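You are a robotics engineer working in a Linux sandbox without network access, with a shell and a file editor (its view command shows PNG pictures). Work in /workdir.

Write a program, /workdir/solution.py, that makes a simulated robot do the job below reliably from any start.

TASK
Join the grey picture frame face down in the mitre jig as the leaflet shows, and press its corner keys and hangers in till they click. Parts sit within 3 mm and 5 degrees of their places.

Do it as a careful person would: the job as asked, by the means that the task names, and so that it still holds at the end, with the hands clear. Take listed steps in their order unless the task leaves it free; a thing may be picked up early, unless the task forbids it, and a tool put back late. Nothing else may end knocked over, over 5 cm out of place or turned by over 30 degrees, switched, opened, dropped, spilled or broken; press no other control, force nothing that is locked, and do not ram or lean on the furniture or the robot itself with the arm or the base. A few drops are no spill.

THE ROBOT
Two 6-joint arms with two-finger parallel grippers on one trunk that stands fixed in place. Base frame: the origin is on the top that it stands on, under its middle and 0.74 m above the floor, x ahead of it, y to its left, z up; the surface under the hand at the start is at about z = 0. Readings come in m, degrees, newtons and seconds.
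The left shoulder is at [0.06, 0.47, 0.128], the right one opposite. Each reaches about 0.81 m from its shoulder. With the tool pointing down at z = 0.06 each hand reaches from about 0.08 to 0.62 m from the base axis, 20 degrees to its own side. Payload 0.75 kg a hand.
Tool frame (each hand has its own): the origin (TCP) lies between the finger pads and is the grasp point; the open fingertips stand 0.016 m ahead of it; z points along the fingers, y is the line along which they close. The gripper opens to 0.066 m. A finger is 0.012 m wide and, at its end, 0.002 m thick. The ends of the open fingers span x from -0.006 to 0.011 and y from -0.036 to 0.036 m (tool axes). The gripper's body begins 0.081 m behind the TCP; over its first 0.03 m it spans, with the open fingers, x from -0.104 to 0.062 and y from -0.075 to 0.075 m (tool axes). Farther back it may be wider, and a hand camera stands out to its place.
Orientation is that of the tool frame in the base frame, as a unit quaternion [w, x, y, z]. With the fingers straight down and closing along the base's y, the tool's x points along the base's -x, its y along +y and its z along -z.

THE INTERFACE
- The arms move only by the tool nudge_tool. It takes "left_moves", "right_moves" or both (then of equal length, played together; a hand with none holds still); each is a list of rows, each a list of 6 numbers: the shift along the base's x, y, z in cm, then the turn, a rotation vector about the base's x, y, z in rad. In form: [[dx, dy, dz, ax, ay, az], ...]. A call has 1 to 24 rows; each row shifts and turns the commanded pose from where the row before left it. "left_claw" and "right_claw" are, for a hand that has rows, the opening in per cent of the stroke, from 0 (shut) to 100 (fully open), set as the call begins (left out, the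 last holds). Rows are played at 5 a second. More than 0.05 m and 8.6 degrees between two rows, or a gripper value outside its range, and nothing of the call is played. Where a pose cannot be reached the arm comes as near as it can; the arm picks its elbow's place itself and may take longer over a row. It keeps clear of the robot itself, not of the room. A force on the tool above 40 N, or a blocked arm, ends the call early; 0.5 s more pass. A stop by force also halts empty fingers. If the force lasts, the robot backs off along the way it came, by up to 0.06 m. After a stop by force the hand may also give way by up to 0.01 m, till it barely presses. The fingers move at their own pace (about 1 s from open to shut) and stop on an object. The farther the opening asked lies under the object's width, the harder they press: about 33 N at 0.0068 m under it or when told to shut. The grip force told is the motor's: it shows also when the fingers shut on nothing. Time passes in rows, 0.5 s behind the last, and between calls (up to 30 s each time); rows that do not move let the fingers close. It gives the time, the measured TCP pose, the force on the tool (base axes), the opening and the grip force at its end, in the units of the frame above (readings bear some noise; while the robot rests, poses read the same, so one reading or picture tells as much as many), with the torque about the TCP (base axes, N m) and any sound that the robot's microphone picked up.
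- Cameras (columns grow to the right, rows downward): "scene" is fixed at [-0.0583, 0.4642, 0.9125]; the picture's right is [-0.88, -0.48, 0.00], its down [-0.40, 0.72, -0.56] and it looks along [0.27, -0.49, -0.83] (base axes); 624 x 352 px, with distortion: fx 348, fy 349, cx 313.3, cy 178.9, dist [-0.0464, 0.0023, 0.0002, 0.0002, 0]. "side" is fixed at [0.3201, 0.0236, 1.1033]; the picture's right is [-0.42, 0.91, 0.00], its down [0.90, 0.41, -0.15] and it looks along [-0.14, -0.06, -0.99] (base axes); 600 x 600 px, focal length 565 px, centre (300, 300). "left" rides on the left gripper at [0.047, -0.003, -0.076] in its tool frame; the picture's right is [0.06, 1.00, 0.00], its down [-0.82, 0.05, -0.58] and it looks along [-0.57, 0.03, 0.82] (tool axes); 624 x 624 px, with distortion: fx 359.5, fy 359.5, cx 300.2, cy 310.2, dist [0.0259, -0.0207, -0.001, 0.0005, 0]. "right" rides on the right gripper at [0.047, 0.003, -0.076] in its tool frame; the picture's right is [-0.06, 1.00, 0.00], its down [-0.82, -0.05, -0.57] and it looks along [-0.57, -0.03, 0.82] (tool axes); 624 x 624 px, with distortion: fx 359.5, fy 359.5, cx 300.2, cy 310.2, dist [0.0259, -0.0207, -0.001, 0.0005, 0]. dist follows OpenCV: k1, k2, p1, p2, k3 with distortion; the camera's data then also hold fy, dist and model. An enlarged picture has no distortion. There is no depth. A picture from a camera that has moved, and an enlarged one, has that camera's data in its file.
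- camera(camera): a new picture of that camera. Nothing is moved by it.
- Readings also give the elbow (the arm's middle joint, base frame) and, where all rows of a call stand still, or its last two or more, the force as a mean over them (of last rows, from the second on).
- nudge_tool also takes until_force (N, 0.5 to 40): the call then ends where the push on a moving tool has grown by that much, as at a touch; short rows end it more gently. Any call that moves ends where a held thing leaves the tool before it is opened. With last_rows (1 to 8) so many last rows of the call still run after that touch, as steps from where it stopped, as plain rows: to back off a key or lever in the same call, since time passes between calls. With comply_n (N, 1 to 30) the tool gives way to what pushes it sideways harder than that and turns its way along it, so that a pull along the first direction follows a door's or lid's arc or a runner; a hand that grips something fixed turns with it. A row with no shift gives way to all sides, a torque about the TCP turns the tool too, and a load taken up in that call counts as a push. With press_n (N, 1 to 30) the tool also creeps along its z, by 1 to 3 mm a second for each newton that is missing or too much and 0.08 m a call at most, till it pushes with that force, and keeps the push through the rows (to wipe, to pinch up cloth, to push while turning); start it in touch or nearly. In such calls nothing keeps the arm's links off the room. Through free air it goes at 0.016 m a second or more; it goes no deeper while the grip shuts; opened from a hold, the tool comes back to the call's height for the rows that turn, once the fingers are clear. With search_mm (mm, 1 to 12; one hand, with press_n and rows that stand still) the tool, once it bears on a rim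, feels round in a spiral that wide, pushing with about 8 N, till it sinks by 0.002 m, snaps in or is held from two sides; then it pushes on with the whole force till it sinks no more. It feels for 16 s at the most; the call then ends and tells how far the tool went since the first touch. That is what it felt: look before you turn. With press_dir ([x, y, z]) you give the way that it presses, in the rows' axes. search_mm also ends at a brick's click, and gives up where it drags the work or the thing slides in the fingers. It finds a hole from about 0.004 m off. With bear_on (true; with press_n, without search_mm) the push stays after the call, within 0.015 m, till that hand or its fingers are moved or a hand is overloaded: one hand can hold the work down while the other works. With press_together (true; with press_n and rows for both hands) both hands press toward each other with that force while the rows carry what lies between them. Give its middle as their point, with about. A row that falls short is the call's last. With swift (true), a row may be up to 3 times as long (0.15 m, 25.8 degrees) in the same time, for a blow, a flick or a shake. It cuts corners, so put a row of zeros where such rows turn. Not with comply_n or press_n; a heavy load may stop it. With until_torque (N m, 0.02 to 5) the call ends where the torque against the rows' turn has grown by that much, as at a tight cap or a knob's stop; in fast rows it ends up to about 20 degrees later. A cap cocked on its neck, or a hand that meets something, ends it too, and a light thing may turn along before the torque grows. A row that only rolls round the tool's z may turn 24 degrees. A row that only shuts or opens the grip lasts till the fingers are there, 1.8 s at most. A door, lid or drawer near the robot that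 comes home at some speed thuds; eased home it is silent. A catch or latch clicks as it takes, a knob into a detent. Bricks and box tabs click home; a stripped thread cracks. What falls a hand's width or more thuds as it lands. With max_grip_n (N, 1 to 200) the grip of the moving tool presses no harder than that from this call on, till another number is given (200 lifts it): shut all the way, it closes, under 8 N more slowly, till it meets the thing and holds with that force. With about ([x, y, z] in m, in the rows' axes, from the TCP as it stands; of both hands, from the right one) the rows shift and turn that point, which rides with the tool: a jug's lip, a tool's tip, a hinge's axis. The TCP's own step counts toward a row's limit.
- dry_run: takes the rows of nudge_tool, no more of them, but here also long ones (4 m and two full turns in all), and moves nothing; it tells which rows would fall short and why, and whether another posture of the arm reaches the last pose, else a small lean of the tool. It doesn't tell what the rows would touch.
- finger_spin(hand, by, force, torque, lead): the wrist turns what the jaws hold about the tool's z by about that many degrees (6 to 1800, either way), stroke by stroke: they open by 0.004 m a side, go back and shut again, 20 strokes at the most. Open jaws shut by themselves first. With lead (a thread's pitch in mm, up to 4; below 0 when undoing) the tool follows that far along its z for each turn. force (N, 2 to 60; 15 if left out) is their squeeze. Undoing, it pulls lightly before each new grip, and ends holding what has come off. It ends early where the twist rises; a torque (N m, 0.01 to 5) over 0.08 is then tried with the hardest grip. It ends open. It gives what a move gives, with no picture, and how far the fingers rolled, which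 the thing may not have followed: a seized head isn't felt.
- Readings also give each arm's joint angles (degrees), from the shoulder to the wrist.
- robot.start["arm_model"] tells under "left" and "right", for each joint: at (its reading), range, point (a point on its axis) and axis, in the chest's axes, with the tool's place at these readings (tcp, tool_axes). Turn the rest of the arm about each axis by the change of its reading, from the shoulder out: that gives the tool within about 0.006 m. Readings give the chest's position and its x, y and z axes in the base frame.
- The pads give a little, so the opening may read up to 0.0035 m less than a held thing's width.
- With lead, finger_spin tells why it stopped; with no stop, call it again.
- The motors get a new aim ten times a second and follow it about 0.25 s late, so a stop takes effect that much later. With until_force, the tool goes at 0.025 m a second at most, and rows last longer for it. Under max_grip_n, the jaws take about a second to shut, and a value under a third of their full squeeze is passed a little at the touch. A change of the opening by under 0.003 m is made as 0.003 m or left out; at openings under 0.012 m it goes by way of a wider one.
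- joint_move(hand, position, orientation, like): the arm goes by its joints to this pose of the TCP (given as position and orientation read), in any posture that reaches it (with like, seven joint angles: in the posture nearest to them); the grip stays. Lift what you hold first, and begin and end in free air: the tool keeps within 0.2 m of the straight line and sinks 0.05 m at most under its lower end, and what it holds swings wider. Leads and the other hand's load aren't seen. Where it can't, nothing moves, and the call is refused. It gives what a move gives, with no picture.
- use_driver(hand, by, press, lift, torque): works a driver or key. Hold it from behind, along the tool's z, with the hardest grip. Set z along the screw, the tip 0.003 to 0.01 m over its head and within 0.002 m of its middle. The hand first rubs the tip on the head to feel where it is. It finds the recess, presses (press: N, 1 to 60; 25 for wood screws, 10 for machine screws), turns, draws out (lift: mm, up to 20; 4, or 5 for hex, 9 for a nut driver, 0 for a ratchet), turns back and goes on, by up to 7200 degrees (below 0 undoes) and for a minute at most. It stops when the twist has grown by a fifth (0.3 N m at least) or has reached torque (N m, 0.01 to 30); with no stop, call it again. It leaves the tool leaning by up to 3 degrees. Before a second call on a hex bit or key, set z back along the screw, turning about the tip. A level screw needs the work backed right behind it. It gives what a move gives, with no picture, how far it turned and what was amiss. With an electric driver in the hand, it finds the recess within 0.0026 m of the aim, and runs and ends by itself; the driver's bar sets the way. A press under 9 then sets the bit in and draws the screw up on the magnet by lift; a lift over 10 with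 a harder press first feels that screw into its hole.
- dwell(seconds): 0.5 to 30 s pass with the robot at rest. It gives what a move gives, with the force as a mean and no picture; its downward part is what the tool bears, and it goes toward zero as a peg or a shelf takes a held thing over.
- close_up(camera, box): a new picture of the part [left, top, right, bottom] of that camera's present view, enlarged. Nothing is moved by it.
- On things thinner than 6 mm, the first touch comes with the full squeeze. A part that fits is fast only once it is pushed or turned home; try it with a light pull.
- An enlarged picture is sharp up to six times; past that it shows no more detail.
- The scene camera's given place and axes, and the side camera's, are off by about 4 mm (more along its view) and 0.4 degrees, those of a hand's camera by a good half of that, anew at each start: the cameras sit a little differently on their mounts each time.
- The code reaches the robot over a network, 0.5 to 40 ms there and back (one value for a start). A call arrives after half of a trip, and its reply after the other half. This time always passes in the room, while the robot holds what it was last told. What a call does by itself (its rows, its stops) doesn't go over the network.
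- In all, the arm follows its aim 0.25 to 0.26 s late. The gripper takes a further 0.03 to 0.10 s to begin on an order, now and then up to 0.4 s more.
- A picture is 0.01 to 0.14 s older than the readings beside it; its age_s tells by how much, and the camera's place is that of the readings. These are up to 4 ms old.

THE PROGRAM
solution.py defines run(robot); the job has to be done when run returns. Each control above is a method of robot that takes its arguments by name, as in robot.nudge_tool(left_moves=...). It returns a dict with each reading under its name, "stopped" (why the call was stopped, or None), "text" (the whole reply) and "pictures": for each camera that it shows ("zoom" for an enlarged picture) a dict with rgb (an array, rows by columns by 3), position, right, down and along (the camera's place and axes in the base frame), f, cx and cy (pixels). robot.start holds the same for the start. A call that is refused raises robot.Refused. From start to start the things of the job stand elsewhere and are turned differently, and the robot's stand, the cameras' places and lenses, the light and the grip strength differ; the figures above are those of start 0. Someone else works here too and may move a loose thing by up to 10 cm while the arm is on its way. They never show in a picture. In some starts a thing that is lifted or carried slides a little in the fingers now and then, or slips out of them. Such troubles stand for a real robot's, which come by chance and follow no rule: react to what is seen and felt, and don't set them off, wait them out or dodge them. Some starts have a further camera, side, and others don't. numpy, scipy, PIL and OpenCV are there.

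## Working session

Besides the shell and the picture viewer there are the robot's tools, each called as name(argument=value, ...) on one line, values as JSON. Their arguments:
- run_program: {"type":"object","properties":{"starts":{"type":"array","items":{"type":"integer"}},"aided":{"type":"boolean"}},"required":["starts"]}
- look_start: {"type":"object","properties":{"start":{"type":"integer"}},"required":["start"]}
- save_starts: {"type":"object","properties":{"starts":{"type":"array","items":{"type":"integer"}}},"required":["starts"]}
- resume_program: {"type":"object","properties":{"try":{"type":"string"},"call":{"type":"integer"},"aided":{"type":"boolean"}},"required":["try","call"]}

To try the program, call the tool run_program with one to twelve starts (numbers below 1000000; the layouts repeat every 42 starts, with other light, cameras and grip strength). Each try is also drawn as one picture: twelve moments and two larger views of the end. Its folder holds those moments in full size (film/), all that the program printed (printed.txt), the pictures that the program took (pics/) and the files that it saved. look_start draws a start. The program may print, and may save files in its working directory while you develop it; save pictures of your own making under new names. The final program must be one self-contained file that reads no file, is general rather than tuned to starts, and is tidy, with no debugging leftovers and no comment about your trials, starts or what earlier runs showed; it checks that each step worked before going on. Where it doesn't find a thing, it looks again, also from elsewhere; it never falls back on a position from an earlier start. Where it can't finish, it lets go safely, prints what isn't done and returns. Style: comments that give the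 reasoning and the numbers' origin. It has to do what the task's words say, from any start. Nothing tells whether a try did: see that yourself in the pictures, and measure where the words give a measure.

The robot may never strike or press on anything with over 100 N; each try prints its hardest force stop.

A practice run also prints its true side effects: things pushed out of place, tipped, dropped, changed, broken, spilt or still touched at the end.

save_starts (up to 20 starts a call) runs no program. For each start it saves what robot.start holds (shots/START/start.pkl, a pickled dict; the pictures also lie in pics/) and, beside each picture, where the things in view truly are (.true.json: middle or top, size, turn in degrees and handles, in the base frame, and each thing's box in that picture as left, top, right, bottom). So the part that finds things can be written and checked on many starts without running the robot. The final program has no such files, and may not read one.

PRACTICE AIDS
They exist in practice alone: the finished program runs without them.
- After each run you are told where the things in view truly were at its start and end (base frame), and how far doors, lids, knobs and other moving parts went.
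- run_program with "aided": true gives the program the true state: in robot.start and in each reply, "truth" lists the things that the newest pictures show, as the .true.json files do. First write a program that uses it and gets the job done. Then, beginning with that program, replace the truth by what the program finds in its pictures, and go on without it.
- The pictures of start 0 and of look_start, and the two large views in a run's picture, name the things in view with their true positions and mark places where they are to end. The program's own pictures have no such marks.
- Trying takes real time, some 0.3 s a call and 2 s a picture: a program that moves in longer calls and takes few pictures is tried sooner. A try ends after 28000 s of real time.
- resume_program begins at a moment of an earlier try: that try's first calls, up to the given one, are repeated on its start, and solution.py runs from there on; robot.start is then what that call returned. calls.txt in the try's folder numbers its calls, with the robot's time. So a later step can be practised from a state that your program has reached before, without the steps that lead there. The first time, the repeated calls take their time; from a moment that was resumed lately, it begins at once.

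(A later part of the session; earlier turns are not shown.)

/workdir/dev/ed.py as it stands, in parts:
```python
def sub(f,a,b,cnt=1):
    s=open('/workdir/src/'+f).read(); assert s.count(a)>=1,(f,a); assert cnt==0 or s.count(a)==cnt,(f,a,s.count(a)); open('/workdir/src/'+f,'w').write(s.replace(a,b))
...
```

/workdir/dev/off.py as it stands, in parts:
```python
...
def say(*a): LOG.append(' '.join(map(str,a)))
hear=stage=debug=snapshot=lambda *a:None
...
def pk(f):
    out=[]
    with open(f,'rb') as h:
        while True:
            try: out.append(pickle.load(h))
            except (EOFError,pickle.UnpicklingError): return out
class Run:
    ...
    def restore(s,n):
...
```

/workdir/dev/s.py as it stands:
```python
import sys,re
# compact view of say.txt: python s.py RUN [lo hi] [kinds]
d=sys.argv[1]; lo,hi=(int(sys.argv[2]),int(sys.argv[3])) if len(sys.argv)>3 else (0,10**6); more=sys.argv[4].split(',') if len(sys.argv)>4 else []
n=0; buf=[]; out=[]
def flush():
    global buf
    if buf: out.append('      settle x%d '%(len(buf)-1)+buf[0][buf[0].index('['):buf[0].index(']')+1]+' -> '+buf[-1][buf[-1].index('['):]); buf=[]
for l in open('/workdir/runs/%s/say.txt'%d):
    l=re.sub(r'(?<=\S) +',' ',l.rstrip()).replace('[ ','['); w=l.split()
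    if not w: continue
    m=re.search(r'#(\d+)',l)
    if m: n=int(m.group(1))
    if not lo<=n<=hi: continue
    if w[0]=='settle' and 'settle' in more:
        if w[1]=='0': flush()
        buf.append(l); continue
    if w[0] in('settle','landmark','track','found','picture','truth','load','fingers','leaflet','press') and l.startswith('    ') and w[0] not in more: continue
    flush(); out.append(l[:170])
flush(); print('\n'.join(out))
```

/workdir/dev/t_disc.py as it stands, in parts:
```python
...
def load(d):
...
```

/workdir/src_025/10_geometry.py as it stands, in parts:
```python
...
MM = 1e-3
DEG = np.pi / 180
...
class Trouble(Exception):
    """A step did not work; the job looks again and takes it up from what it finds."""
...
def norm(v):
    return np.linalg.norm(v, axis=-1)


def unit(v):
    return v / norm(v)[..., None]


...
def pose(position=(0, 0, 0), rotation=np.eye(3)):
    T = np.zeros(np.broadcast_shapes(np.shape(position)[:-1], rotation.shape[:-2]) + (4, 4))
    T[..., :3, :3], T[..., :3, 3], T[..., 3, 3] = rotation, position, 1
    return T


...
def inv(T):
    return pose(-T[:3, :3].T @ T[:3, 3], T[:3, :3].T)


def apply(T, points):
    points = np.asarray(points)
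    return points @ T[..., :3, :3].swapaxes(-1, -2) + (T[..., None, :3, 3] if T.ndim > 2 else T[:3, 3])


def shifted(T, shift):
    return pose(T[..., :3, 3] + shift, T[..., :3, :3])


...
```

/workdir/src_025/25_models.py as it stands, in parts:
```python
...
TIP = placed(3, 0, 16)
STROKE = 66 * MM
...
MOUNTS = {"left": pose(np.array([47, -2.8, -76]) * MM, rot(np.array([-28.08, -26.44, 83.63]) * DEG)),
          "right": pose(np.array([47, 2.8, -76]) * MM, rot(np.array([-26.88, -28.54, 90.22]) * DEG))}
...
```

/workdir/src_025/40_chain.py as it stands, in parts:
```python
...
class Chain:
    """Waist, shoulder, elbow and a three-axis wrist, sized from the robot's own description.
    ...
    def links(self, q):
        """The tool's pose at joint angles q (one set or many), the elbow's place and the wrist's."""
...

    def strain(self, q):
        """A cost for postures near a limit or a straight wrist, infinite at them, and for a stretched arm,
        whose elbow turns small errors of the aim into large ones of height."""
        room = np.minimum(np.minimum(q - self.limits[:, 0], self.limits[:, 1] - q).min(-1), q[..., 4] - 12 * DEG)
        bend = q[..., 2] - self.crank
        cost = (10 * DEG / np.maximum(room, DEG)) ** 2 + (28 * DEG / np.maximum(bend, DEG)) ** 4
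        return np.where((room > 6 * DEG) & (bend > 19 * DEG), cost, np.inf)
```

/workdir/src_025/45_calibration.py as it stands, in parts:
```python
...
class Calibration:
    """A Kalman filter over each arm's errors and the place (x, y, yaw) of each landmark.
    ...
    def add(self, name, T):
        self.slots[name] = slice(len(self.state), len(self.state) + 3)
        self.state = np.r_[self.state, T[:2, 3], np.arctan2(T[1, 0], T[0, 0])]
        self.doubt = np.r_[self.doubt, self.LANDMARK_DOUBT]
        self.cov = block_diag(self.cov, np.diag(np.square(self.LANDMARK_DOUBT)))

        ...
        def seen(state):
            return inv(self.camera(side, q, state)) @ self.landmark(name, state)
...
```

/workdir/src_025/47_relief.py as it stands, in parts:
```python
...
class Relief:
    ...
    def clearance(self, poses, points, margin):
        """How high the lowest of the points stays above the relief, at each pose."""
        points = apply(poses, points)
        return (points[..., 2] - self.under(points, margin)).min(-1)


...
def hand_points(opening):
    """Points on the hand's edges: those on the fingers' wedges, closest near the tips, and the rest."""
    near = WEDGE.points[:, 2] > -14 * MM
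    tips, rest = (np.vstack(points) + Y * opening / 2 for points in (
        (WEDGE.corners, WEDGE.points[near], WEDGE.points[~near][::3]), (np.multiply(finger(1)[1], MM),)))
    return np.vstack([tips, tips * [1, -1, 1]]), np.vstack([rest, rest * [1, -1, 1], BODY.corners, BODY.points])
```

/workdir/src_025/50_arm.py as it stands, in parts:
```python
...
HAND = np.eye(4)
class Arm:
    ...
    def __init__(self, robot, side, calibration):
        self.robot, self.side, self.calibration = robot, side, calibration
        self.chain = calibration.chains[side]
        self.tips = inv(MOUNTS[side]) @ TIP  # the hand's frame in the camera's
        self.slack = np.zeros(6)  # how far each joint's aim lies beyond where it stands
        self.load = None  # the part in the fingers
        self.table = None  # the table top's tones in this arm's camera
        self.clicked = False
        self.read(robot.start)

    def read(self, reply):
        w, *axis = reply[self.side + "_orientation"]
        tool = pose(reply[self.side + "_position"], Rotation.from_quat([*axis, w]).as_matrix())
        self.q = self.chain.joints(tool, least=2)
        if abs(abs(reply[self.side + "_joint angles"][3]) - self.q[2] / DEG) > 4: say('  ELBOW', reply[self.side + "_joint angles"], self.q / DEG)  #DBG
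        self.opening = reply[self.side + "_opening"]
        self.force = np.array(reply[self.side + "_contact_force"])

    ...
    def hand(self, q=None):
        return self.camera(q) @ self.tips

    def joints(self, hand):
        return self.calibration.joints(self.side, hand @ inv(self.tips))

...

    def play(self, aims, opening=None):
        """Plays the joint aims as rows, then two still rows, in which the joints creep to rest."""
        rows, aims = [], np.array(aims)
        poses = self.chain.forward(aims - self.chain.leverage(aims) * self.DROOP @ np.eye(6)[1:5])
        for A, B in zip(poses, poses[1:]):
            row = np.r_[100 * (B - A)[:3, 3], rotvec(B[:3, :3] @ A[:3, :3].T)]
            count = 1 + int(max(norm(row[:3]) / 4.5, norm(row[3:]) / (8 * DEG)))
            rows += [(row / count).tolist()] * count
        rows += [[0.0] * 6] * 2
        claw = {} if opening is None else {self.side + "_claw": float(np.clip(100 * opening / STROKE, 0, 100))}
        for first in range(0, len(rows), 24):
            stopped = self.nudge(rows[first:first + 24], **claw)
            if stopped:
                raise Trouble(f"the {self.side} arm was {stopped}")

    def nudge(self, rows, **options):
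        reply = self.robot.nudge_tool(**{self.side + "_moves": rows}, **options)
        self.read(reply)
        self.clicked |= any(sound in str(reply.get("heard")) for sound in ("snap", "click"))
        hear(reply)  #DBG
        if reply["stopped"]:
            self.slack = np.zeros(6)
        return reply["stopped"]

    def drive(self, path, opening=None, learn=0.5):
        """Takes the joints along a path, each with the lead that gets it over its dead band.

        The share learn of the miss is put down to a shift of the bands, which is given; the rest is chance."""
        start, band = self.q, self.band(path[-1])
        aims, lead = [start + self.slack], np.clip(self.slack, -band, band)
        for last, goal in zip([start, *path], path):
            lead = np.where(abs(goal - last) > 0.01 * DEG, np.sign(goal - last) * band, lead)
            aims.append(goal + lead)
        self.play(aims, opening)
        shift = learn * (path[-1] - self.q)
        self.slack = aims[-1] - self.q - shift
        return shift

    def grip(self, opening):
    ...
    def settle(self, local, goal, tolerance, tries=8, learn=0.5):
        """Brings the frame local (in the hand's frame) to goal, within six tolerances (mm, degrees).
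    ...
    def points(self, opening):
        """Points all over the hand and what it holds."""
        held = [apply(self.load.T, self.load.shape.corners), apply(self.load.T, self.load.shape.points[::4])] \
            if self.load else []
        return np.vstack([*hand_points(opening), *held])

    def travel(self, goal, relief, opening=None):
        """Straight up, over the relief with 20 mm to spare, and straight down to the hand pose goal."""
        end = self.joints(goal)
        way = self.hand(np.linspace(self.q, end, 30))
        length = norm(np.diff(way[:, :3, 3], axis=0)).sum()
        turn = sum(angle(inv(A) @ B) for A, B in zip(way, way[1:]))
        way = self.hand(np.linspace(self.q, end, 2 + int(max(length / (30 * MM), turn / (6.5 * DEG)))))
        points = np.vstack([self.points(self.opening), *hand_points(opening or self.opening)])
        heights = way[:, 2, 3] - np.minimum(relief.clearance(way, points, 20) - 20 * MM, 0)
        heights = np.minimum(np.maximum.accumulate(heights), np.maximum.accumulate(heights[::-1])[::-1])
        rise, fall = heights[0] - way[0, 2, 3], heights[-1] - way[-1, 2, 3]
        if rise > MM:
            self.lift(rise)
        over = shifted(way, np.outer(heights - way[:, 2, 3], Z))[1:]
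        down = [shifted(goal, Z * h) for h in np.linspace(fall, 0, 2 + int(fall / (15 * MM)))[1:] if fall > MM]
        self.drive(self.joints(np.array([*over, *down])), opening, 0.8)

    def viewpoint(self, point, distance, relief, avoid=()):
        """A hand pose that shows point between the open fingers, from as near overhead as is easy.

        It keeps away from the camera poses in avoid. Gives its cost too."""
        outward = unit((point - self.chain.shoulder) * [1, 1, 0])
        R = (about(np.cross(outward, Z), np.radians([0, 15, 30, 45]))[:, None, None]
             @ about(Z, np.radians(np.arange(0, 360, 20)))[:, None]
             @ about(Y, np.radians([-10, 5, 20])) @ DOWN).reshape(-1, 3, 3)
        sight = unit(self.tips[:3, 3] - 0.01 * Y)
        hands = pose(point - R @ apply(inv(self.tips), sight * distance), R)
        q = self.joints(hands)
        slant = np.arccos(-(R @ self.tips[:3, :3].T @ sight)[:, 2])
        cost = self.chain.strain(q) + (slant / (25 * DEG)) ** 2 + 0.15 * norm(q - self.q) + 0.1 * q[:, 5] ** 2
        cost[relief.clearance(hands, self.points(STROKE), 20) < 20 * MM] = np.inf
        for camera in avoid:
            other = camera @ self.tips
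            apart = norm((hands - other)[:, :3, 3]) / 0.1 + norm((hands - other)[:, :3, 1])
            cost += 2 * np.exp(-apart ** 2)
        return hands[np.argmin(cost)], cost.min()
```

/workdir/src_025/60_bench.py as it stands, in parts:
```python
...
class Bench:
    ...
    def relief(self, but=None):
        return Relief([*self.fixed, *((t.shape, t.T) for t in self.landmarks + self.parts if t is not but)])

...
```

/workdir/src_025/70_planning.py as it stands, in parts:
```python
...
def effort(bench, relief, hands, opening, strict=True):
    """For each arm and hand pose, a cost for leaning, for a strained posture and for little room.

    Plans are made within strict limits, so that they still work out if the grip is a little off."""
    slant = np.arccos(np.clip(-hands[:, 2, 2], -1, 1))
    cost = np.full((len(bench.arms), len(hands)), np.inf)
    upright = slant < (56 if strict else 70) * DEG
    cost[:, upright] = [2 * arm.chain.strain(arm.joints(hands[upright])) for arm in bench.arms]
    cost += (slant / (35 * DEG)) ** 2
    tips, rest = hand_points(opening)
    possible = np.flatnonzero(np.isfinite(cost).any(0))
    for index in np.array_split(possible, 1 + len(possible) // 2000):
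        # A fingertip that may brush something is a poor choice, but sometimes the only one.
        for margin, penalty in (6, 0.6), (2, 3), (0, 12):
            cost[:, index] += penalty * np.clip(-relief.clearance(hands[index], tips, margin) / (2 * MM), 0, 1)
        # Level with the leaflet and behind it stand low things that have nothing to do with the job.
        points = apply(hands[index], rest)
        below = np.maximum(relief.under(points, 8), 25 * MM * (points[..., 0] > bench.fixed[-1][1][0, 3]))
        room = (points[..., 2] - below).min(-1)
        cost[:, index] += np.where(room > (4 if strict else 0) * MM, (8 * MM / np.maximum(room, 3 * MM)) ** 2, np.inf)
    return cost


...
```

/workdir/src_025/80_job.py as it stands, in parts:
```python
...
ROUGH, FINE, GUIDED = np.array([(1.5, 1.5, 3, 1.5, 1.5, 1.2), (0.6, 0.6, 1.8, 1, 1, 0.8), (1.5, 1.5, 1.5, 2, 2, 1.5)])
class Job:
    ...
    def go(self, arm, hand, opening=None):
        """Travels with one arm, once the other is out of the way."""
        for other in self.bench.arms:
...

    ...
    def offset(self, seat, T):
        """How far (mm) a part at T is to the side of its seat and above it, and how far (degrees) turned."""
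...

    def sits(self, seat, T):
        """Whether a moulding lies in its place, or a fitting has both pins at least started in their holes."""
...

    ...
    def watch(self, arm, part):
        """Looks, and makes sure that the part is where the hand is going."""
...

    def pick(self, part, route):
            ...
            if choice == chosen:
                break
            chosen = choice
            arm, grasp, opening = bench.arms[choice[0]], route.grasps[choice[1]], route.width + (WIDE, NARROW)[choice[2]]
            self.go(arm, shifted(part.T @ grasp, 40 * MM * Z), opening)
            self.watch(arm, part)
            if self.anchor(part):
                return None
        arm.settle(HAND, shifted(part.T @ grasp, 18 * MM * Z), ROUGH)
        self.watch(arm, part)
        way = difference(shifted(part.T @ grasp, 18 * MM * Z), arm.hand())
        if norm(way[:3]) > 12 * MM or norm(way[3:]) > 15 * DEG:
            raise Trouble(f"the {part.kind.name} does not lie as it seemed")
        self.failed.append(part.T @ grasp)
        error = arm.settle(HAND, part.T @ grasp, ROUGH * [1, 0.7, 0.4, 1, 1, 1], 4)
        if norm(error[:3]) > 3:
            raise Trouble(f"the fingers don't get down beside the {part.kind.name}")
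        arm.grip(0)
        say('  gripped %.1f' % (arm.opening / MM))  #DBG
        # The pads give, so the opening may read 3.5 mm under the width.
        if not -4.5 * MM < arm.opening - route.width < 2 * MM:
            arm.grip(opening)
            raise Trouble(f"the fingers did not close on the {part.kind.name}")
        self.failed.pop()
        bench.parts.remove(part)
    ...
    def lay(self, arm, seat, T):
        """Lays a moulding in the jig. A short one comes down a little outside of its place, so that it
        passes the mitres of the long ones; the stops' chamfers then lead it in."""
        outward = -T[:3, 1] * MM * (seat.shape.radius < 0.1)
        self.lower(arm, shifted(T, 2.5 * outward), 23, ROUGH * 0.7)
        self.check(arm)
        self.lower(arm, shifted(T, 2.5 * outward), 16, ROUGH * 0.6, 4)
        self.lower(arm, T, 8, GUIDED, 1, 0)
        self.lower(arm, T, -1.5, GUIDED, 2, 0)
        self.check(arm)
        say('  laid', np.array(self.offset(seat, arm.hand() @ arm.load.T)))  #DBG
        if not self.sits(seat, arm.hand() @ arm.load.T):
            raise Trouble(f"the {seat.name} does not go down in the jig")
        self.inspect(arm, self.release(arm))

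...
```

```bash
cd /workdir; cp -r src src_025; for s in 4 5 6 7; do echo "--- $s"; python dev/s.py 025_start$s | grep -E "seek|confirm|inserted|TROUBLE|FORGET|REFOUND|ELBOW|laid|to rest" | grep -v "does not lie" | cut -c1-150 | head -44; done
```

```text
--- 4
  laid [1.2 3.7 2.0]
TROUBLE the drilled long moulding does not go down in the jig
  laid [0.6 2.9 1.9]
  laid [1.8 0.9 0.9]
  FORGET hanger [325.9 -407.5 10.5] 0.45/0.17/0.65 True
  laid [0.6 0.1 0.2]
  to rest [137.5 -10.9 20.0] [-0.0 -0.0 -90.0] hand z [-0.0 0.0 -1.0] x 0.0
  laid [0.2 0.0 0.5]
  seek [0.7 1.3 -7.8] [-0.2 -3.4 2.3] False
  inserted [1.3 0.8 3.4]
  confirm near right corner key False False 0.89/0.69 [0.8 0.7 1.2] True [0.8 0.8 1.3] 0.90
  confirm near right corner key True False 0.84/0.89 [0.7 -1.8 0.6] True [0.9 3.9 17.8] 0.84
  seek [0.2 -2.2 -9.1] [-1.8 -5.2 -1.1] True
  inserted [0.6 1.4 2.4]
  confirm near left corner key True False 0.90/0.85 [0.5 0.0 0.3] True [0.6 -0.0 0.3] 0.90
  seek [1.0 0.5 -8.3] [-3.9 -4.5 -0.9] False
  inserted [0.4 0.5 2.4]
  confirm far right corner key False False 0.94/0.96 [0.7 0.6 1.7] True [0.7 0.7 1.7] 0.94
  confirm far right corner key True False 0.91/0.93 [0.3 1.3 0.8] True [0.3 1.6 0.7] 0.91
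  seek [0.4 0.1 -7.4] [-0.6 0.5 0.9] True
  inserted [1.1 0.0 0.6]
  confirm far left corner key True False 0.91/0.87 [0.5 0.2 1.0] True [0.5 0.2 1.1] 0.91
  seek [0.9 -0.3 -7.8] [0.2 1.7 3.3] True
  inserted [1.5 1.4 2.0]
  confirm far hanger True False 0.83/0.75 [4.0 0.1 0.4] True [4.0 0.1 0.5] 0.82
  seek [0.8 3.1 -6.2] [-0.6 -1.3 0.7] True
  inserted [1.0 -1.1 13.3]
  confirm left hanger True False 0.87/0.85 [0.3 0.5 0.5] True [0.1 0.7 0.4] 0.87
--- 5
  FORGET moulding [318.6 327.7 13.1] 0.56/0.09/0.99 True
  laid [0.5 -0.0 0.9]
  laid [1.5 0.3 0.4]
  laid [0.5 0.1 0.5]
  to rest [124.7 -59.3 20.0] [-0.0 -0.0 -90.0] hand z [-0.0 0.0 -1.0] x 0.0
  REFOUND corner key [-2.5 7.9 -2.0 0.3 0.6 0.7] 1.28 1.40
  laid [0.8 0.4 0.5]
  seek [1.4 -0.6 -8.6] [-2.6 -2.5 0.7] True
  inserted [0.7 -0.0 1.5]
  confirm far right corner key True False 0.95/0.89 [0.7 0.1 0.6] True [0.7 0.1 0.7] 0.95
  seek [0.7 0.7 -8.3] [0.0 0.6 6.5] True
  inserted [0.8 0.2 2.6]
  confirm near right corner key True False 0.94/0.77 [0.6 -0.4 0.5] True [0.5 0.1 0.6] 0.94
  seek [2.0 0.6 -9.1] [-0.3 -0.1 2.3] False
  inserted [1.4 1.9 3.8]
  confirm far left corner key False False 0.90/0.92 [1.3 1.4 0.5] True [1.3 1.6 0.5] 0.90
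  confirm far left corner key True False 0.87/0.91 [0.7 1.3 0.9] True [0.6 1.6 0.9] 0.86
  seek [0.9 0.6 -8.1] [-0.9 -3.6 2.1] False
  inserted [0.6 0.3 6.0]
  confirm near left corner key False False 0.90/0.91 [0.5 0.2 0.9] True [0.5 0.2 1.0] 0.91
  confirm near left corner key True False 0.82/0.94 [0.9 -2.1 0.8] True [0.8 -1.6 0.9] 0.83
  seek [0.6 0.2 -8.2] [-3.7 -3.7 1.9] False
  inserted [1.5 2.5 3.1]
  confirm far hanger False False 0.89/0.90 [0.4 0.5 1.6] True [0.4 0.7 1.7] 0.89
  confirm far hanger True False 0.86/0.77 [0.9 -0.0 1.5] True [0.9 -0.0 1.6] 0.86
  to rest [285.4 -97.4 18.8] [52.4 -90.7 -90.7] hand z [-0.0 0.0 -1.0] x 0.0
  seek [0.2 -0.1 -3.1] [-1.7 3.8 0.7] True
  inserted [1.0 1.4 2.8]
  confirm left hanger True False 0.81/0.68 [3.4 1.6 0.4] True [3.5 1.7 0.4] 0.81
--- 6
  laid [0.2 0.1 0.3]
  laid [1.1 -0.4 0.5]
  REFOUND hanger [11.9 -0.1 13.1 8.3 -19.7 -14.0] 1.03 1.46
  laid [1.0 0.2 0.8]
  to rest [126.2 -51.1 20.0] [-0.0 -0.0 -90.0] hand z [-0.0 0.0 -1.0] x 0.0
  laid [1.0 0.4 0.2]
  FORGET hanger [238.7 -392.3 10.6] 0.33/0.05/0.42 True
  seek [-0.7 -0.1 -8.8] [2.3 0.0 5.0] True
  inserted [2.2 1.9 2.7]
  confirm near right corner key True False 0.88/0.82 [0.7 -0.1 2.2] True [0.7 -0.2 2.3] 0.88
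  seek [0.6 0.3 -7.6] [-1.5 -1.4 0.4] True
  inserted [1.0 -0.6 1.2]
  FORGET corner key [455.4 -159.6 18.5] 0.44/0.24/0.71 True
  confirm far right corner key True False 0.91/0.89 [1.1 -0.5 1.5] True [1.2 -0.7 1.6] 0.91
  seek [-1.0 -3.0 -9.9] [-1.7 -4.1 -0.4] True
  inserted [1.6 1.2 1.0]
  confirm near left corner key True False 0.88/0.88 [0.1 -0.3 1.0] True [0.2 -0.4 1.1] 0.88
  FORGET corner key [389.9 -310.8 15.9] 0.07/0.00/0.60 True
  FORGET corner key [389.9 -310.8 15.9] 0.06/0.00/0.96 True
TROUBLE the corner key is not where it was
  to rest [107.2 -72.5 0.5] [-0.0 -20.0 -89.2] hand z [-0.1 -0.2 -1.0] x 0.1
  FORGET corner key [407.2 -420.6 10.6] 0.23/0.00/0.46 True
  seek [0.8 -1.7 -7.1] [1.2 -2.3 2.5] False
  inserted [1.3 1.8 5.1]
  confirm far left corner key False False 0.80/0.65 [1.5 1.2 2.4] True [1.4 1.4 2.6] 0.82
  confirm far left corner key True False 0.89/0.89 [0.4 0.9 0.8] True [0.4 1.1 0.8] 0.89
--- 7
  REFOUND hanger [8.2 -4.1 -7.1 -43.8 97.8 93.7] 1.11 1.27
  laid [0.6 0.6 0.5]
  laid [0.3 3.9 2.5]
TROUBLE the plain long moulding does not go down in the jig
  laid [1.4 -0.4 0.7]
  FORGET corner key [185.1 -266.3 10.1] 0.36/0.18/0.90 True
  laid [0.2 0.2 1.2]
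  to rest [130.2 -18.2 20.0] [0.0 0.0 90.0] hand z [-0.0 -0.0 -1.0] x -0.0
  laid [0.8 0.7 0.2]
  seek [0.8 1.0 -9.6] [0.7 -0.2 6.0] True
  inserted [0.7 -0.4 1.3]
  confirm near right corner key True False 0.92/0.77 [0.7 -0.8 1.0] True [0.6 -0.4 1.1] 0.92
  seek [0.1 1.3 -8.1] [-4.3 -2.6 1.5] True
  inserted [1.1 -0.1 1.9]
  confirm far right corner key True False 0.91/0.68 [1.0 -0.7 1.7] True [1.0 -0.3 1.7] 0.92
  seek [0.1 1.6 -8.2] [0.6 0.1 2.5] False
  inserted [0.7 1.4 3.0]
  confirm near left corner key False False 0.92/0.81 [0.9 0.1 0.6] True [0.9 0.2 0.7] 0.92
  confirm near left corner key True False 0.76/0.97 [0.8 -0.8 2.2] True [0.0 1.7 2.4] 0.77
  seek [-1.4 -1.1 -5.4] [-6.9 -17.6 12.8] False
  inserted [1.1 2.9 5.3]
  confirm far left corner key False False 0.84/0.85 [2.4 5.3 2.2] True [2.4 5.6 2.2] 0.85
  confirm far left corner key True False 0.85/0.91 [0.4 1.2 0.9] True [0.3 1.5 0.9] 0.85
  seek [1.4 0.6 -8.2] [-4.3 -5.6 -1.6] True
  inserted [0.6 1.3 3.0]
  confirm far hanger True False 0.84/0.82 [0.7 0.2 0.9] True [0.7 0.2 1.0] 0.84
  seek [0.2 -0.1 -8.0] [-2.1 -0.1 0.5] False
  inserted [0.7 2.1 1.6]
  confirm left hanger False False 0.84/0.74 [0.8 1.7 1.1] True [0.8 1.8 1.2] 0.84
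  confirm left hanger True False 0.80/0.63 [0.7 -1.0 2.0] True [0.7 -0.9 2.1] 0.81
```

```bash
cd /workdir; python dev/s.py 025_start6 300 340 settle,track,found,picture,truth | cut -c1-170 | head -60; python dev/s.py 025_start4 15 50 settle,truth,load | cut -c1-170
```

```text
    picture #300 right tips [247.5 -412.9 60.0]
      truth bridge hanger [254.0 -411.0 9.0] -46.0 81 err [3.3 -0.2 -0.3] dyaw 0.5 tilt 84.7
TROUBLE the hanger does not lie as it seemed
== stage #300 t=482 wall 574 ['far hanger', 'left hanger']
  pick hanger [252.5 -411.1 8.7] cost 4.4 1 23 0
     tries 0.00
     tries 0.00
     tries 0.76
     tries 0.53 0.53 0.68
    track hanger [252.5 -411.1 8.7] 0.68/0.85/1.00 [-0.0 0.2 0.1 0.4 0.3 0.2]
    picture #303 right tips [250.3 -414.4 61.9]
      truth bridge hanger [254.0 -411.0 9.0] -46.0 81 err [3.2 -0.2 -0.1] dyaw 0.9 tilt 85.1
  pick hanger [252.5 -411.2 8.9] cost 3.4 1 23 0
      settle x1 [-17.1 4.6 29.7 0.6 1.5 -0.3] -> [-10.6 2.8 16.9 0.5 1.4 -0.2] 10.0 [-0.6 1.7 6.8]
     tries 0.00
     tries 0.00
     tries 0.77
     tries 0.54 0.53 0.67
    track hanger [252.5 -411.2 8.9] 0.67/0.83/1.00 [0.1 -0.3 0.0 0.1 -0.5 -0.7]
    picture #306 right tips [246.5 -411.9 60.0]
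      truth bridge hanger [254.0 -411.0 9.0] -46.0 81 err [3.2 -0.2 -0.5] dyaw 0.3 tilt 85.1
TROUBLE the hanger does not lie as it seemed
== stage #306 t=491 wall 583 ['far hanger', 'left hanger']
  pick hanger [252.5 -411.2 8.5] cost 4.4 1 23 0
     tries 0.00
     tries 0.00
     tries 0.75
     tries 0.54 0.53 0.68
    track hanger [252.5 -411.2 8.5] 0.68/0.77/1.00 [0.1 -0.2 0.1 -3.0 0.1 -0.2]
    picture #309 right tips [250.6 -413.3 58.9]
      truth bridge hanger [254.0 -411.0 9.0] -46.0 81 err [3.2 -0.3 -0.6] dyaw 0.4 tilt 82.2
  pick hanger [252.4 -411.3 8.4] cost 3.2 1 23 0
      settle x1 [-17.3 5.4 26.3 0.2 -2.6 0.3] -> [-9.6 2.7 15.8 0.4 -1.4 -0.3] 9.2 [-2.0 -1.8 7.2]
     tries 0.00
     tries 0.00
     tries 0.75
     tries 0.53 0.54 0.73
    track hanger [252.4 -411.3 8.4] 0.73/0.73/1.00 [-0.1 0.1 0.2 -2.0 -0.2 0.5]
    picture #312 right tips [245.4 -412.0 58.2]
      truth bridge hanger [254.0 -411.0 9.0] -46.0 81 err [3.0 -0.4 -0.5] dyaw 0.3 tilt 80.2
TROUBLE the hanger does not lie as it seemed
== stage #312 t=501 wall 592 ['far hanger', 'left hanger']
  pick hanger [252.2 -411.4 8.5] cost 4.0 1 21 0
     tries 0.00
     tries 0.00
     tries 0.73 0.73
     tries 0.62 0.62 0.77
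    track hanger [252.2 -411.4 8.5] 0.77/0.72/1.00 [0.1 0.1 0.1 -0.3 0.4 -1.2]
    picture #315 right tips [250.2 -416.6 58.3]
      truth bridge hanger [254.0 -411.0 9.0] -46.0 81 err [3.0 -0.5 -0.4] dyaw 0.4 tilt 80.0
  pick hanger [252.2 -411.5 8.6] cost 2.9 1 21 0
      settle x1 [-15.6 3.2 26.5 1.3 -1.2 -0.1] -> [-12.3 3.3 20.9 1.1 -0.8 0.1] 12.0 [-1.5 -2.0 6.7]
     tries 0.00
     tries 0.00
     tries 0.76
     tries 0.60 0.60 0.77
    track hanger [252.2 -411.5 8.6] 0.77/0.70/1.00 [-0.0 -0.4 -0.0 0.8 -0.4 0.7]
    picture #318 right tips [246.4 -414.7 71.4]
      truth bridge hanger [254.0 -411.0 9.0] -46.0 81 err [2.9 -0.5 -0.7] dyaw 0.1 tilt 80.7
TROUBLE the hanger does not lie as it seemed
     tries 0.85
     tries 0.39 0.53 0.51
     tries 0.57 0.57 0.57
     tries 0.40 0.39 0.32
     tries 0.61 0.60 0.80
     tries 0.46 0.47 0.50
     tries 0.74 0.74 0.78
     tries 0.00 0.57 0.45
     tries 0.67 0.66 0.69
     tries 0.00 0.65 0.00
     tries 0.00 0.41 0.62
     tries 0.00 0.41 0.00
     tries 0.75 0.36 0.23 0.38
     tries 0.45 0.34 0.00 0.00 0.39
     tries 0.00 0.00 0.00 0.00 0.00
     tries 0.57 0.58 0.48 0.48 0.63
     tries 0.29 0.51 0.33 0.36 0.22
     tries 0.00 0.73 0.70 0.70 0.35
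     tries 0.29 0.65 0.55 0.55 0.00
     tries 0.71 0.00 0.00 0.74 0.69
     tries 0.79 0.79 0.53 0.68
     tries 0.29 0.26 0.00 0.00 0.54
     tries 0.40 0.72 0.33 0.35 0.37
     tries 0.34 0.00 0.46 0.71 0.00
     tries 0.00 0.69 0.00 0.73 0.39
     tries 0.00 0.61 0.00 0.55 0.00
     tries 0.50 0.52 0.43 0.48 0.19
     tries 0.79 0.77 0.00 0.00
     tries 0.40 0.39 0.36 0.45 0.00
     tries 0.29 0.27 0.00 0.32 0.00
     tries 0.43 0.71 0.31 0.18 0.34
     tries 0.00 0.36 0.00 0.53 0.19
     tries 0.50 0.52 0.46 0.46 0.32
     tries 0.00 0.40 0.00 0.24 0.00
     tries 0.66 0.66 0.74
     tries 0.88
     tries 0.44 0.58 0.58
     tries 0.79 0.79
     tries 0.49 0.53 0.39
     tries 0.76 0.76
     tries 0.54 0.54 0.48
     tries 0.00 0.75 0.75
     tries 0.48 0.48 0.39
     tries 0.26 0.22 0.27 0.18 0.26
     tries 0.25 0.23 0.25 0.29 0.33
     tries 0.36 0.18 0.27 0.27 0.32
     tries 0.26 0.14 0.24 0.20 0.26
     tries 0.25 0.24 0.28 0.29 0.29
     tries 0.26 0.33 0.24 0.20 0.27
     tries 0.15 0.18 0.18 0.25 0.25
     tries 0.28 0.27 0.25 0.26 0.36
     tries 0.21 0.17 0.26 0.16 0.51
     tries 0.28 0.25 0.23 0.26 0.25
     tries 0.78 0.78
     tries 0.74 0.75 0.71
     tries 0.70 0.71 0.73
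     tries 0.29 0.46 0.51
     tries 0.52 0.49 0.55
     tries 0.27 0.33 0.30
     tries 0.31 0.27 0.32 0.32 0.40
     tries 0.31 0.29 0.29 0.27 0.40
     tries 0.31 0.31 0.29 0.30 0.39
     tries 0.00 0.00 0.00 0.00 0.00
     tries 0.00 0.00 0.00 0.00 0.00
     tries 0.00 0.00 0.00 0.00 0.00
     tries 0.00 0.00 0.00 0.00 0.00
     tries 0.00 0.00 0.00 0.00 0.00
     tries 0.00 0.00 0.00 0.00 0.00
     tries 0.85
     tries 0.85 0.85
     tries 0.91
     tries 0.89
     tries 0.85
     tries 0.22 0.24 0.26
     tries 0.20 0.17 0.21
     tries 0.15 0.16 0.15
     tries 0.16 0.16 0.19
     tries 0.25 0.23 0.25
     tries 0.24 0.25 0.24
     tries 0.20 0.20 0.21
     tries 0.20 0.26 0.23
     tries 0.54 0.53 0.49 0.49 0.79
     tries 0.50 0.51 0.56 0.55 0.79
     tries 0.50 0.52 0.53 0.51 0.79
     tries 0.54 0.54 0.53 0.50 0.79
     tries 0.53 0.32 0.49 0.49 0.48
     tries 0.35 0.47 0.37 0.44 0.79
     tries 0.60 0.60 0.84 0.84
     tries 0.86
     tries 0.86
     tries 0.59 0.60 0.71 0.71 0.76
     tries 0.59 0.55 0.67 0.67 0.60
     tries 0.39 0.45 0.36 0.40 0.40
     tries 0.49 0.49 0.54
     tries 0.65 0.72 0.62
     tries 0.49 0.49 0.54
     tries 0.65 0.72 0.62
     tries 0.54 0.49 0.76
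     tries 0.43 0.40 0.63
     tries 0.55 0.42 0.76
     tries 0.52 0.44 0.67
     tries 0.00 0.97
     tries 0.51 0.53 0.82
     tries 0.81 0.81 0.65 0.65
     tries 0.50 0.51 0.77
     tries 0.21 0.19 0.23
     tries 0.21 0.26 0.20
     tries 0.19 0.19 0.20
     tries 0.22 0.25 0.24
     tries 0.22 0.28 0.23
     tries 0.20 0.22 0.20
     tries 0.32 0.36 0.37
     tries 0.23 0.22 0.24
     tries 0.00 0.00 0.00 0.00 0.00
     tries 0.00 0.00 0.00 0.00 0.00
     tries 0.00 0.00 0.00 0.00 0.00
     tries 0.00 0.00 0.00 0.00 0.00
     tries 0.00 0.00 0.00 0.00 0.00
     tries 0.00 0.00 0.00 0.00 0.00
     tries 0.00 0.00 0.00 0.00 0.00
     tries 0.00 0.00 0.00 0.00 0.00
     tries 0.00 0.00 0.00 0.00 0.00
     tries 0.00 0.00 0.00 0.00 0.00
     tries 0.00 0.00 0.00 0.00 0.00
     tries 0.00 0.00 0.00 0.00 0.00
     tries 0.38 0.40 0.45
     tries 0.30 0.38 0.36
     tries 0.26 0.29 0.33
     tries 0.41 0.37 0.44
     tries 0.27 0.32 0.31
     tries 0.87
     tries 0.66 0.66 0.79
     tries 0.89
     tries 0.73
     tries 0.22 0.21 0.21
     tries 0.20 0.21 0.21
     tries 0.19 0.20 0.19
     tries 0.21 0.40 0.31
     tries 0.20 0.22 0.22
     tries 0.21 0.24 0.22
     tries 0.16 0.19 0.18
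     tries 0.16 0.19 0.18
     tries 0.58 0.56 0.78 0.78
     tries 0.78 0.78 0.55 0.54
     tries 0.78 0.78 0.70 0.70
     tries 0.58 0.53 0.69 0.70 0.89
     tries 0.62 0.26 0.69 0.66 0.32
     tries 0.25 0.24 0.20 0.24 0.23
     tries 0.00 0.00 0.00 0.00 0.00
     tries 0.00 0.00 0.00 0.00 0.00
     tries 0.00 0.00 0.00 0.00 0.00
     tries 0.00 0.00 0.00 0.00 0.00
     tries 0.00 0.00 0.00 0.00 0.00
     tries 0.00 0.00 0.00 0.00 0.00
     tries 0.00 0.00 0.00 0.00 0.00
     tries 0.00 0.00 0.00 0.00 0.00
     tries 0.00 0.00 0.00 0.00 0.00
     tries 0.00 0.00 0.00 0.00 0.00
     tries 0.64 0.64 0.64
     tries 0.56 0.56 0.64
     tries 0.78 0.78
     tries 0.56 0.56 0.64
     tries 0.78 0.78
     tries 0.38 0.47 0.39
     tries 0.41 0.31 0.41
     tries 0.64 0.43 0.62
== stage #18 t=29 wall 58 ['drilled long moulding']
  pick moulding [298.0 284.9 16.5] cost 1.0 0 6 0
     tries 0.00
     tries 0.00
     tries 0.88
     tries 0.77 0.77
     tries 0.89
     tries 0.13 0.91
      truth drilled long moulding [289.0 287.0 16.0] 0.0 0 err [0.7 0.3 0.3] dyaw -0.3 tilt 0.5
  pick moulding [296.6 286.6 16.3] cost 0.0 0 6 0
      settle x1 [-6.1 3.6 21.7 0.0 -0.8 0.5] -> [1.3 0.4 -0.1 0.2 -0.0 -0.1] 0.7 [-0.5 0.1 4.8]
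     tries 0.00
     tries 0.00
     tries 0.88
     tries 0.85
     tries 0.88
     tries 0.25 0.27 0.17 0.20 0.22
     tries 0.22 0.30 0.17 0.28 0.21
     tries 0.22 0.19 0.21 0.17 0.22
     tries 0.27 0.22 0.20 0.25 0.36
     tries 0.17 0.19 0.16 0.20 0.15
     tries 0.18 0.14 0.14 0.12 0.39
     tries 0.29 0.24 0.23 0.23 0.54
     tries 0.23 0.20 0.21 0.21 0.18
     tries 0.28 0.22 0.16 0.18 0.62
     tries 0.20 0.19 0.18 0.19 0.36
     tries 0.22 0.20 0.27 0.27 0.18
     tries 0.10 0.23 0.18 0.19 0.27
      truth drilled long moulding [289.0 287.0 16.0] 0.0 0 err [0.4 0.2 0.4] dyaw -0.2 tilt 0.5
      settle x1 [-3.1 0.2 17.3 0.2 0.0 -0.3] -> [0.3 -0.2 1.2 -0.2 0.1 0.0] 0.6 [1.5 -0.9 5.7]
  gripped 27.2
     tries 0.89
    load 0.89 248 [-0.1 0.1 0.3 0.2 -0.1 -0.1]
     tries 0.00
     tries 0.00
     tries 0.87
     tries 0.89
     tries 0.12 0.93
      truth LOAD drilled long moulding [287.0 289.0 40.0] 0.0 0 err [0.5 0.5 0.8] dyaw -0.3 tilt 0.5
  to drilled long moulding [373.0 -31.1 34.0] [0.0 0.0 89.7] hand z [0.0 -0.3 -1.0] x 0.3
     tries 0.84
    load 0.84 248 [-0.0 -0.0 0.2 0.0 -0.0 0.0]
     tries 0.69 0.68
     tries 0.00
     tries 0.89
     tries 0.78 0.78
      truth LOAD drilled long moulding [363.0 -29.0 49.0] 90.0 0 err [0.1 -0.1 0.3] dyaw -0.3 tilt 0.7
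      settle x2 [-1.1 -3.0 -2.3 -0.5 0.4 0.1] -> [-0.1 -0.3 0.0 -0.2 0.3 -0.0] 1.4 [-8.9 13.8 -0.6]
     tries 0.84
    load 0.84 248 [-0.0 0.0 0.1 -0.1 0.0 0.0]
     tries 0.76
     tries 0.00
     tries 0.88
     tries 0.81 0.81
      truth LOAD drilled long moulding [366.0 -29.0 47.0] 90.0 0 err [-0.2 -0.9 -0.1] dyaw -0.2 tilt 0.3
      settle x4 [-0.3 -0.2 -6.9 -0.2 0.3 -0.0] -> [0.5 -0.1 -1.2 0.2 0.1 0.0] 2.1 [13.2 -19.0 -1.8]
      settle x1 [0.5 -0.0 -9.2 0.2 0.1 0.0] -> [0.2 1.1 -2.2 0.9 -0.4 -0.2] 0.0 [14.4 -20.8 -2.0]
      settle x2 [0.3 1.3 -11.7 0.9 -0.4 -0.2] -> [1.7 0.4 -5.3 0.3 -0.9 0.1] 0.0 [3.9 -8.1 15.0]
     tries 0.86
    load 0.86 248 [0.3 0.1 0.1 -0.3 1.0 0.2]
     tries 0.78
     tries 0.00
     tries 0.91
      truth LOAD drilled long moulding [366.0 -31.0 28.0] 90.0 2 err [0.1 -0.5 -0.3] dyaw -0.3 tilt 2.0
  laid [1.2 3.7 2.0]
TROUBLE the drilled long moulding does not go down in the jig
== stage #42 t=78 wall 103 ['drilled long moulding']
  to drilled long moulding [373.1 -31.2 34.0] [0.0 0.0 89.7] hand z [-0.0 -0.2 -1.0] x 0.2
     tries 0.85
    load 0.85 248 [-0.0 -0.0 0.1 -0.2 0.1 0.0]
     tries 0.75 0.75
     tries 0.00
     tries 0.80
     tries 0.86
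     tries 0.00 0.67 0.28
      truth LOAD drilled long moulding [367.0 -30.0 58.0] 90.0 1 err [-0.3 -0.4 0.7] dyaw -0.2 tilt 0.5
      settle x2 [0.1 0.7 -11.6 0.3 -0.3 -0.0] -> [-0.2 0.9 -0.8 0.3 -0.0 -0.3] 0.6 [2.2 -2.2 3.6]
     tries 0.86
    load 0.86 248 [0.0 -0.0 -0.1 0.1 -0.0 -0.0]
     tries 0.76
     tries 0.00
     tries 0.88
     tries 0.74 0.74 0.82
      truth LOAD drilled long moulding [367.0 -30.0 48.0] 90.0 1 err [-0.0 -0.3 -0.2] dyaw -0.0 tilt 0.3
      settle x1 [-0.1 1.1 -7.8 0.3 0.0 -0.3] -> [0.5 -0.1 -0.6 -0.0 0.0 -0.0] 0.4 [1.8 -2.6 3.8]
      settle x1 [0.5 -0.1 -8.6 -0.0 0.0 -0.0] -> [0.3 -0.3 0.2 0.3 -0.2 0.1] 0.0 [3.6 -3.8 4.3]
      settle x2 [0.3 -0.2 -9.3 0.3 -0.2 0.1] -> [0.8 0.5 -4.6 0.8 -0.8 -0.1] 0.0 [7.2 -6.9 15.5]
     tries 0.85
    load 0.85 248 [0.2 0.1 0.1 -0.2 0.8 -0.0]
     tries 0.83
     tries 0.00
     tries 0.89
```

```bash
cd /workdir/dev; sed -i "s/'leaflet','press')/'leaflet','press','tries')/" s.py; python - <<'E'
from off import *
r=Run('025_start6')
for n in (301,302,304,305):
    name,kw,d=r.L[n]; print(n,name,d.get('right_position'),d.get('right_joint angles'),d.get('right_elbow'),d.get('right_contact_force'),d.get('stopped'), np.sum(kw['right_moves'],0))
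    print([l for l in d['text'].splitlines() if not l.startswith(('left_','right_','chest','time'))])
b,arm=r.restore(306); print(arm.q/DEG,arm.chain.limits.T/DEG, arm.hand()[:3,:3], arm.chain.links(arm.q)[2]/MM)
E
ls ../runs/025_start6/film
```

```text
301 nudge_tool [0.2467, -0.4165, 0.1919] [-8.9, -43.1, 0.0, 136.4, 24.9, 75.9, 126.6] [-0.1001, -0.445, 0.3878] [3.4, -1.6, -7.0] None [-0.4  0.4 11.9 -0.0  0.0  0.0]
["right joints allow a turn about the tool's z of: [40.0, -300.0]"]
302 nudge_tool [0.2496, -0.4229, 0.0783] [-17.5, -32.6, 0.0, 155.9, 38.9, 54.4, 98.2] [-0.046, -0.4369, 0.4128] [-1.5, 0.8, 7.7] None [  0.3  -0.6 -12.5   0.1  -0.0   0.0]
["right joints allow a turn about the tool's z of: [70.0, -270.0]"]
304 nudge_tool [0.2496, -0.423, 0.0635] [-17.5, -29.8, 0.0, 157.9, 41.3, 50.8, 94.3] [-0.0329, -0.441, 0.418] [-0.6, 1.7, 6.8] None [-0.2 -0.2 -3.3  0.0 -0.0 -0.0]
["right hand out of reach, approached as far as the arm can: row 1 (row 1: the arm would meet the robot's body; short by 0.018 m and 1.0 degrees)", "right joints allow a turn about the tool's z of: [10.0, -270.0]"]
305 nudge_tool [0.246, -0.4199, 0.0766] [-15.4, -32.5, 0.0, 155.7, 37.0, 54.4, 102.4] [-0.0473, -0.4401, 0.4129] [1.3, -3.1, -7.8] None [ 0.1  0.2  2.1 -0.0  0.0  0.0]
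["right joints allow a turn about the tool's z of: [70.0, -270.0]"]
[-15.4 -32.6 155.7  36.9  54.5 102.6] [[-175.0 -104.0    2.0 -175.0 -105.0 -175.0]
 [ 175.0   70.0  178.0  175.0  126.0  175.0]] [[ 0.7  0.7  0.2]
 [ 0.6 -0.7  0.4]
 [ 0.4 -0.2 -0.9]] [ 194.9 -507.1  248.9]
00_0s.png
01_24s.png
02_75s.png
03_100s.png
04_129s.png
05_166s.png
06_221s.png
07_278s.png
08_352s.png
09_434s.png
10_538s.png
11_655s.png
```

```bash
cd /workdir/dev; cat > t_reach.py <<'E'
from off import *
import sys,glob,re
for d in sorted(glob.glob('../runs/%s*/log.pkl'%sys.argv[1])):
    L=pk(d); seen=set(); mx=0
    for n,(name,kw,r) in enumerate(L):
        if name!='nudge_tool': continue
        side='left' if 'left_moves' in kw else 'right'; a=r[side+'_joint angles']
        m=[l for l in r['text'].splitlines() if 'out of reach' in l]
        if m:
            key=(side,round(abs(a[3])/10),round(a[0]/20))
            if key not in seen: print(' ',n,side,a,r[side+'_position'],m[0][m[0].index(':')+1:][:130]); seen.add(key)
        else: mx=max(mx,abs(a[3]))
    print(d,'max free elbow',mx)
E
python t_reach.py 025; python t_reach.py 022
```

```text
  317 right [2.7, -13.4, 0.0, 152.2, 35.2, 29.2, 136.2] [0.2983, -0.4026, 0.0242]  row 1 (row 1: the arm would meet the robot's body; short by 0.004 m and 0.0 degrees)
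../runs/025_start4/log.pkl max free elbow 152.4
../runs/025_start5/log.pkl max free elbow 153.4
  298 right [-17.6, -30.1, 0.0, 158.3, 41.9, 50.2, 94.5] [0.2496, -0.4228, 0.0629]  row 1 (row 1: the arm would meet the robot's body; short by 0.022 m and 3.0 degrees)
../runs/025_start6/log.pkl max free elbow 159.1
../runs/025_start7/log.pkl max free elbow 142.0
../runs/022_start0/log.pkl max free elbow 145.0
  421 right [70.3, 64.9, 0.0, 11.2, -28.8, 100.2, -99.9] [0.3499, 0.0584, 0.0977]  row 4 (row 4: the arm is stretched; short by 0.01 m and 3.0 degrees)
  424 right [73.0, 69.4, 0.0, 1.7, -22.4, 85.6, -176.3] [0.3261, 0.1386, 0.1064]  row 13 (row 13: joint 6 at its end (1 is at the shoulder); short by 0.002 m and 4.0 degrees)
../runs/022_start1/log.pkl max free elbow 137.2
../runs/022_start2/log.pkl max free elbow 138.0
  371 right [96.8, 16.8, 0.0, 92.0, -37.7, 83.1, -70.6] [0.1327, -0.0586, 0.1451]  row 8 (row 8: the arm would meet the robot's body; short by 0.025 m and 4.0 degrees)
  381 right [108.5, -8.8, 0.0, 99.6, -27.9, 125.5, -36.3] [0.0705, -0.2609, 0.2876]  row 1 (row 1: joint 5 at its end (1 is at the shoulder); short by 0.034 m and 6.0 degrees)
  517 right [96.6, 12.3, 0.0, 82.5, -18.7, 87.5, -75.4] [0.0763, -0.0515, 0.1944]  row 3 (row 3: the arm would meet the robot's body; short by 0.004 m and 6.0 degrees)
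../runs/022_start3/log.pkl max free elbow 157.9
```

```bash
cd /workdir/dev; python - <<'E'
from ed import *
sub('50_arm.py','''        self.clicked = False
        self.read(robot.start)''','''        self.clicked = self.short = False  # whether a click was heard, and whether a row fell short
        self.blocked = []  # postures that the robot could not take without meeting itself
        self.read(robot.start)''')
sub('50_arm.py','''        hear(reply)  #DBG
''','''        self.short |= "out of reach" in reply["text"]
        hear(reply)  #DBG
''')
sub('50_arm.py','''    def play(self, aims''','''    def strain(self, q):
        return self.chain.strain(q) + sum(8 * np.exp(-(norm(q - other) / (25 * DEG)) ** 2) for other in self.blocked)

    def play(self, aims''')
sub('50_arm.py','''        self.play(aims, opening)
        shift = learn * (path[-1] - self.q)
        self.slack = aims[-1] - self.q - shift
        return shift
''','''        self.short = False
        self.play(aims, opening)
        # Where a row falls short, the aim stays behind with the hand.
        shift = max(learn, self.short) * (path[-1] - self.q)
        self.slack = aims[-1] - self.q - shift
        if self.short: say('  SHORT', (self.hand(path[-1]) - self.hand())[:3, 3] / MM, self.q / DEG)  #DBG
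        if self.short and norm((self.hand(path[-1]) - self.hand())[:3, 3]) > 7 * MM:
            self.blocked.append(path[-1])
            raise Trouble(f"the {self.side} arm can't reach that pose")
        return shift
''')
sub('50_arm.py','''        over = shifted(way, np.outer(heights - way[:, 2, 3], Z))[1:]
        down = [shifted(goal, Z * h) for h in np.linspace(fall, 0, 2 + int(fall / (15 * MM)))[1:] if fall > MM]
        self.drive(self.joints(np.array([*over, *down])), opening, 0.8)
''','''        self.drive(self.joints(shifted(way, np.outer(heights - way[:, 2, 3], Z))[1:]), opening, 0.8)
        if fall > MM:
            steps = np.linspace(fall, 0, 2 + int(fall / (15 * MM)))[1:]
            self.drive(self.joints(shifted(goal, np.outer(steps, Z))))
''')
sub('50_arm.py','cost = self.chain.strain(q) + (slant','cost = self.strain(q) + (slant')
sub('50_arm.py','''        cost[relief.clearance(hands, self.points(STROKE), 20) < 20 * MM] = np.inf
''','''        points = self.points(STROKE)
        cost[np.minimum(relief.clearance(hands, points, 20), self.own_room(apply(hands, points))) < 20 * MM] = np.inf
''')
sub('50_arm.py','''    def travel(self''','''    def own_room(self, points):
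        """How far each set of points stays from the camera pole, and from the arm's own turret."""
        turret = (points - self.chain.shoulder) * [1, 1, 0] + np.maximum(points - self.chain.shoulder, 0) * Z
        return np.minimum(norm(points[..., :2]) - 35 * MM, norm(turret) - 90 * MM).min(-1)

    def travel(self''')
sub('70_planning.py','2 * arm.chain.strain(arm.joints','2 * arm.strain(arm.joints')
sub('70_planning.py','''        room = (points[..., 2] - below).min(-1)
''','''        room = np.minimum((points[..., 2] - below).min(-1), [arm.own_room(points) for arm in bench.arms])
''')
sub('80_job.py','''        self.failed.append(part.T @ grasp)
        error =''','''        error =''')
sub('80_job.py','''        arm.settle(HAND, shifted(part.T @ grasp, 18 * MM * Z), ROUGH)
        self.watch(arm, part)
''','''        self.failed.append(part.T @ grasp)
        arm.settle(HAND, shifted(part.T @ grasp, 18 * MM * Z), ROUGH)
        self.watch(arm, part)
''')
sub('80_job.py','''        if not self.sits(seat, arm.hand() @ arm.load.T):
            raise Trouble(f"the {seat.name} does not go down''','''        # Under 8 mm it is past the chamfers, and slides down by itself once it is let go.
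        aside, above, turn = self.offset(seat, arm.hand() @ arm.load.T)
        if aside > 3 or above > 7 or turn > 5:
            raise Trouble(f"the {seat.name} does not go down''')
E
cat > t_own.py <<'E'
from off import *
import glob
rows=[]
for d in sorted(glob.glob('../runs/02[25]*/log.pkl')):
    L=pk(d); cal=Calibration({s:Chain(L[0][2],s) for s in MOUNTS})
    for n,(name,kw,r) in enumerate(L):
        if name!='nudge_tool': continue
        side='left' if 'left_moves' in kw else 'right'; w,*ax=r[side+'_orientation']; T=pose(r[side+'_position'],Rotation.from_quat([*ax,w]).as_matrix())@TIP
        P=apply(T,np.vstack(hand_points(r[side+'_opening']))); ch=cal.chains[side]; q=ch.joints(T@inv(TIP)); el=ch.links(q)[1]
        t=(P-ch.shoulder)*[1,1,0]+np.maximum(P-ch.shoulder,0)*Z; u=unit(el-ch.shoulder); s=np.clip((P-ch.shoulder)@u,0,ch.upper)
        rows.append((norm(P[:,:2]).min()/MM,norm(t).min()/MM,norm(P-ch.shoulder-s[:,None]*u).min()/MM,q[2]/DEG,'meet the robot' in r['text'],n))
a=np.array(rows); print('blocked'); print(a[a[:,4]>0][[0,1,2,3,4,5,6,-1]]); f=a[a[:,4]==0]
for k in range(3): print(f[np.argsort(f[:,k])[:12:2]][:,[0,1,2,3,5]])
E
python t_own.py
```

```text
blocked
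[[  9.8 349.4 251.4  92.1   1.0 371.0]
 [  8.7 350.2 251.1  91.8   1.0 373.0]
 [ 12.8 366.7 245.5  82.5   1.0 517.0]
 [ 12.7 367.3 246.6  82.6   1.0 519.0]
 [429.4 104.2 104.8 152.1   1.0 317.0]
 [434.8  80.4  80.7 158.3   1.0 298.0]
 [435.3  82.8  83.2 157.8   1.0 304.0]
 [439.8  84.1  85.2 157.7   1.0 400.0]]
[[  8.9 348.1 253.3  93.2 377.0]
 [  8.9 348.1 253.3  93.2 376.0]
 [ 14.0 369.8 249.6  81.9 515.0]
 [ 42.5 452.5 257.4  76.7 250.0]
 [ 43.1 437.4 258.3  86.0 283.0]
 [ 44.0 427.5 257.3  80.4 116.0]]
[[435.6  75.3  76.0 156.9 323.0]
 [434.8  76.8  77.3 156.2 359.0]
 [436.6  77.7  78.1 156.2 317.0]
 [437.8  78.1  79.1 156.8 347.0]
 [438.4  78.9  79.5 156.0 395.0]
 [431.7  79.0  79.3 155.7 305.0]]
[[435.6  75.3  76.0 156.9 323.0]
 [434.8  76.8  77.3 156.2 359.0]
 [436.6  77.7  78.1 156.2 317.0]
 [430.0  78.7  78.7 159.2 289.0]
 [431.7  79.0  79.3 155.7 305.0]
 [436.6  78.9  79.5 156.0 335.0]]
```

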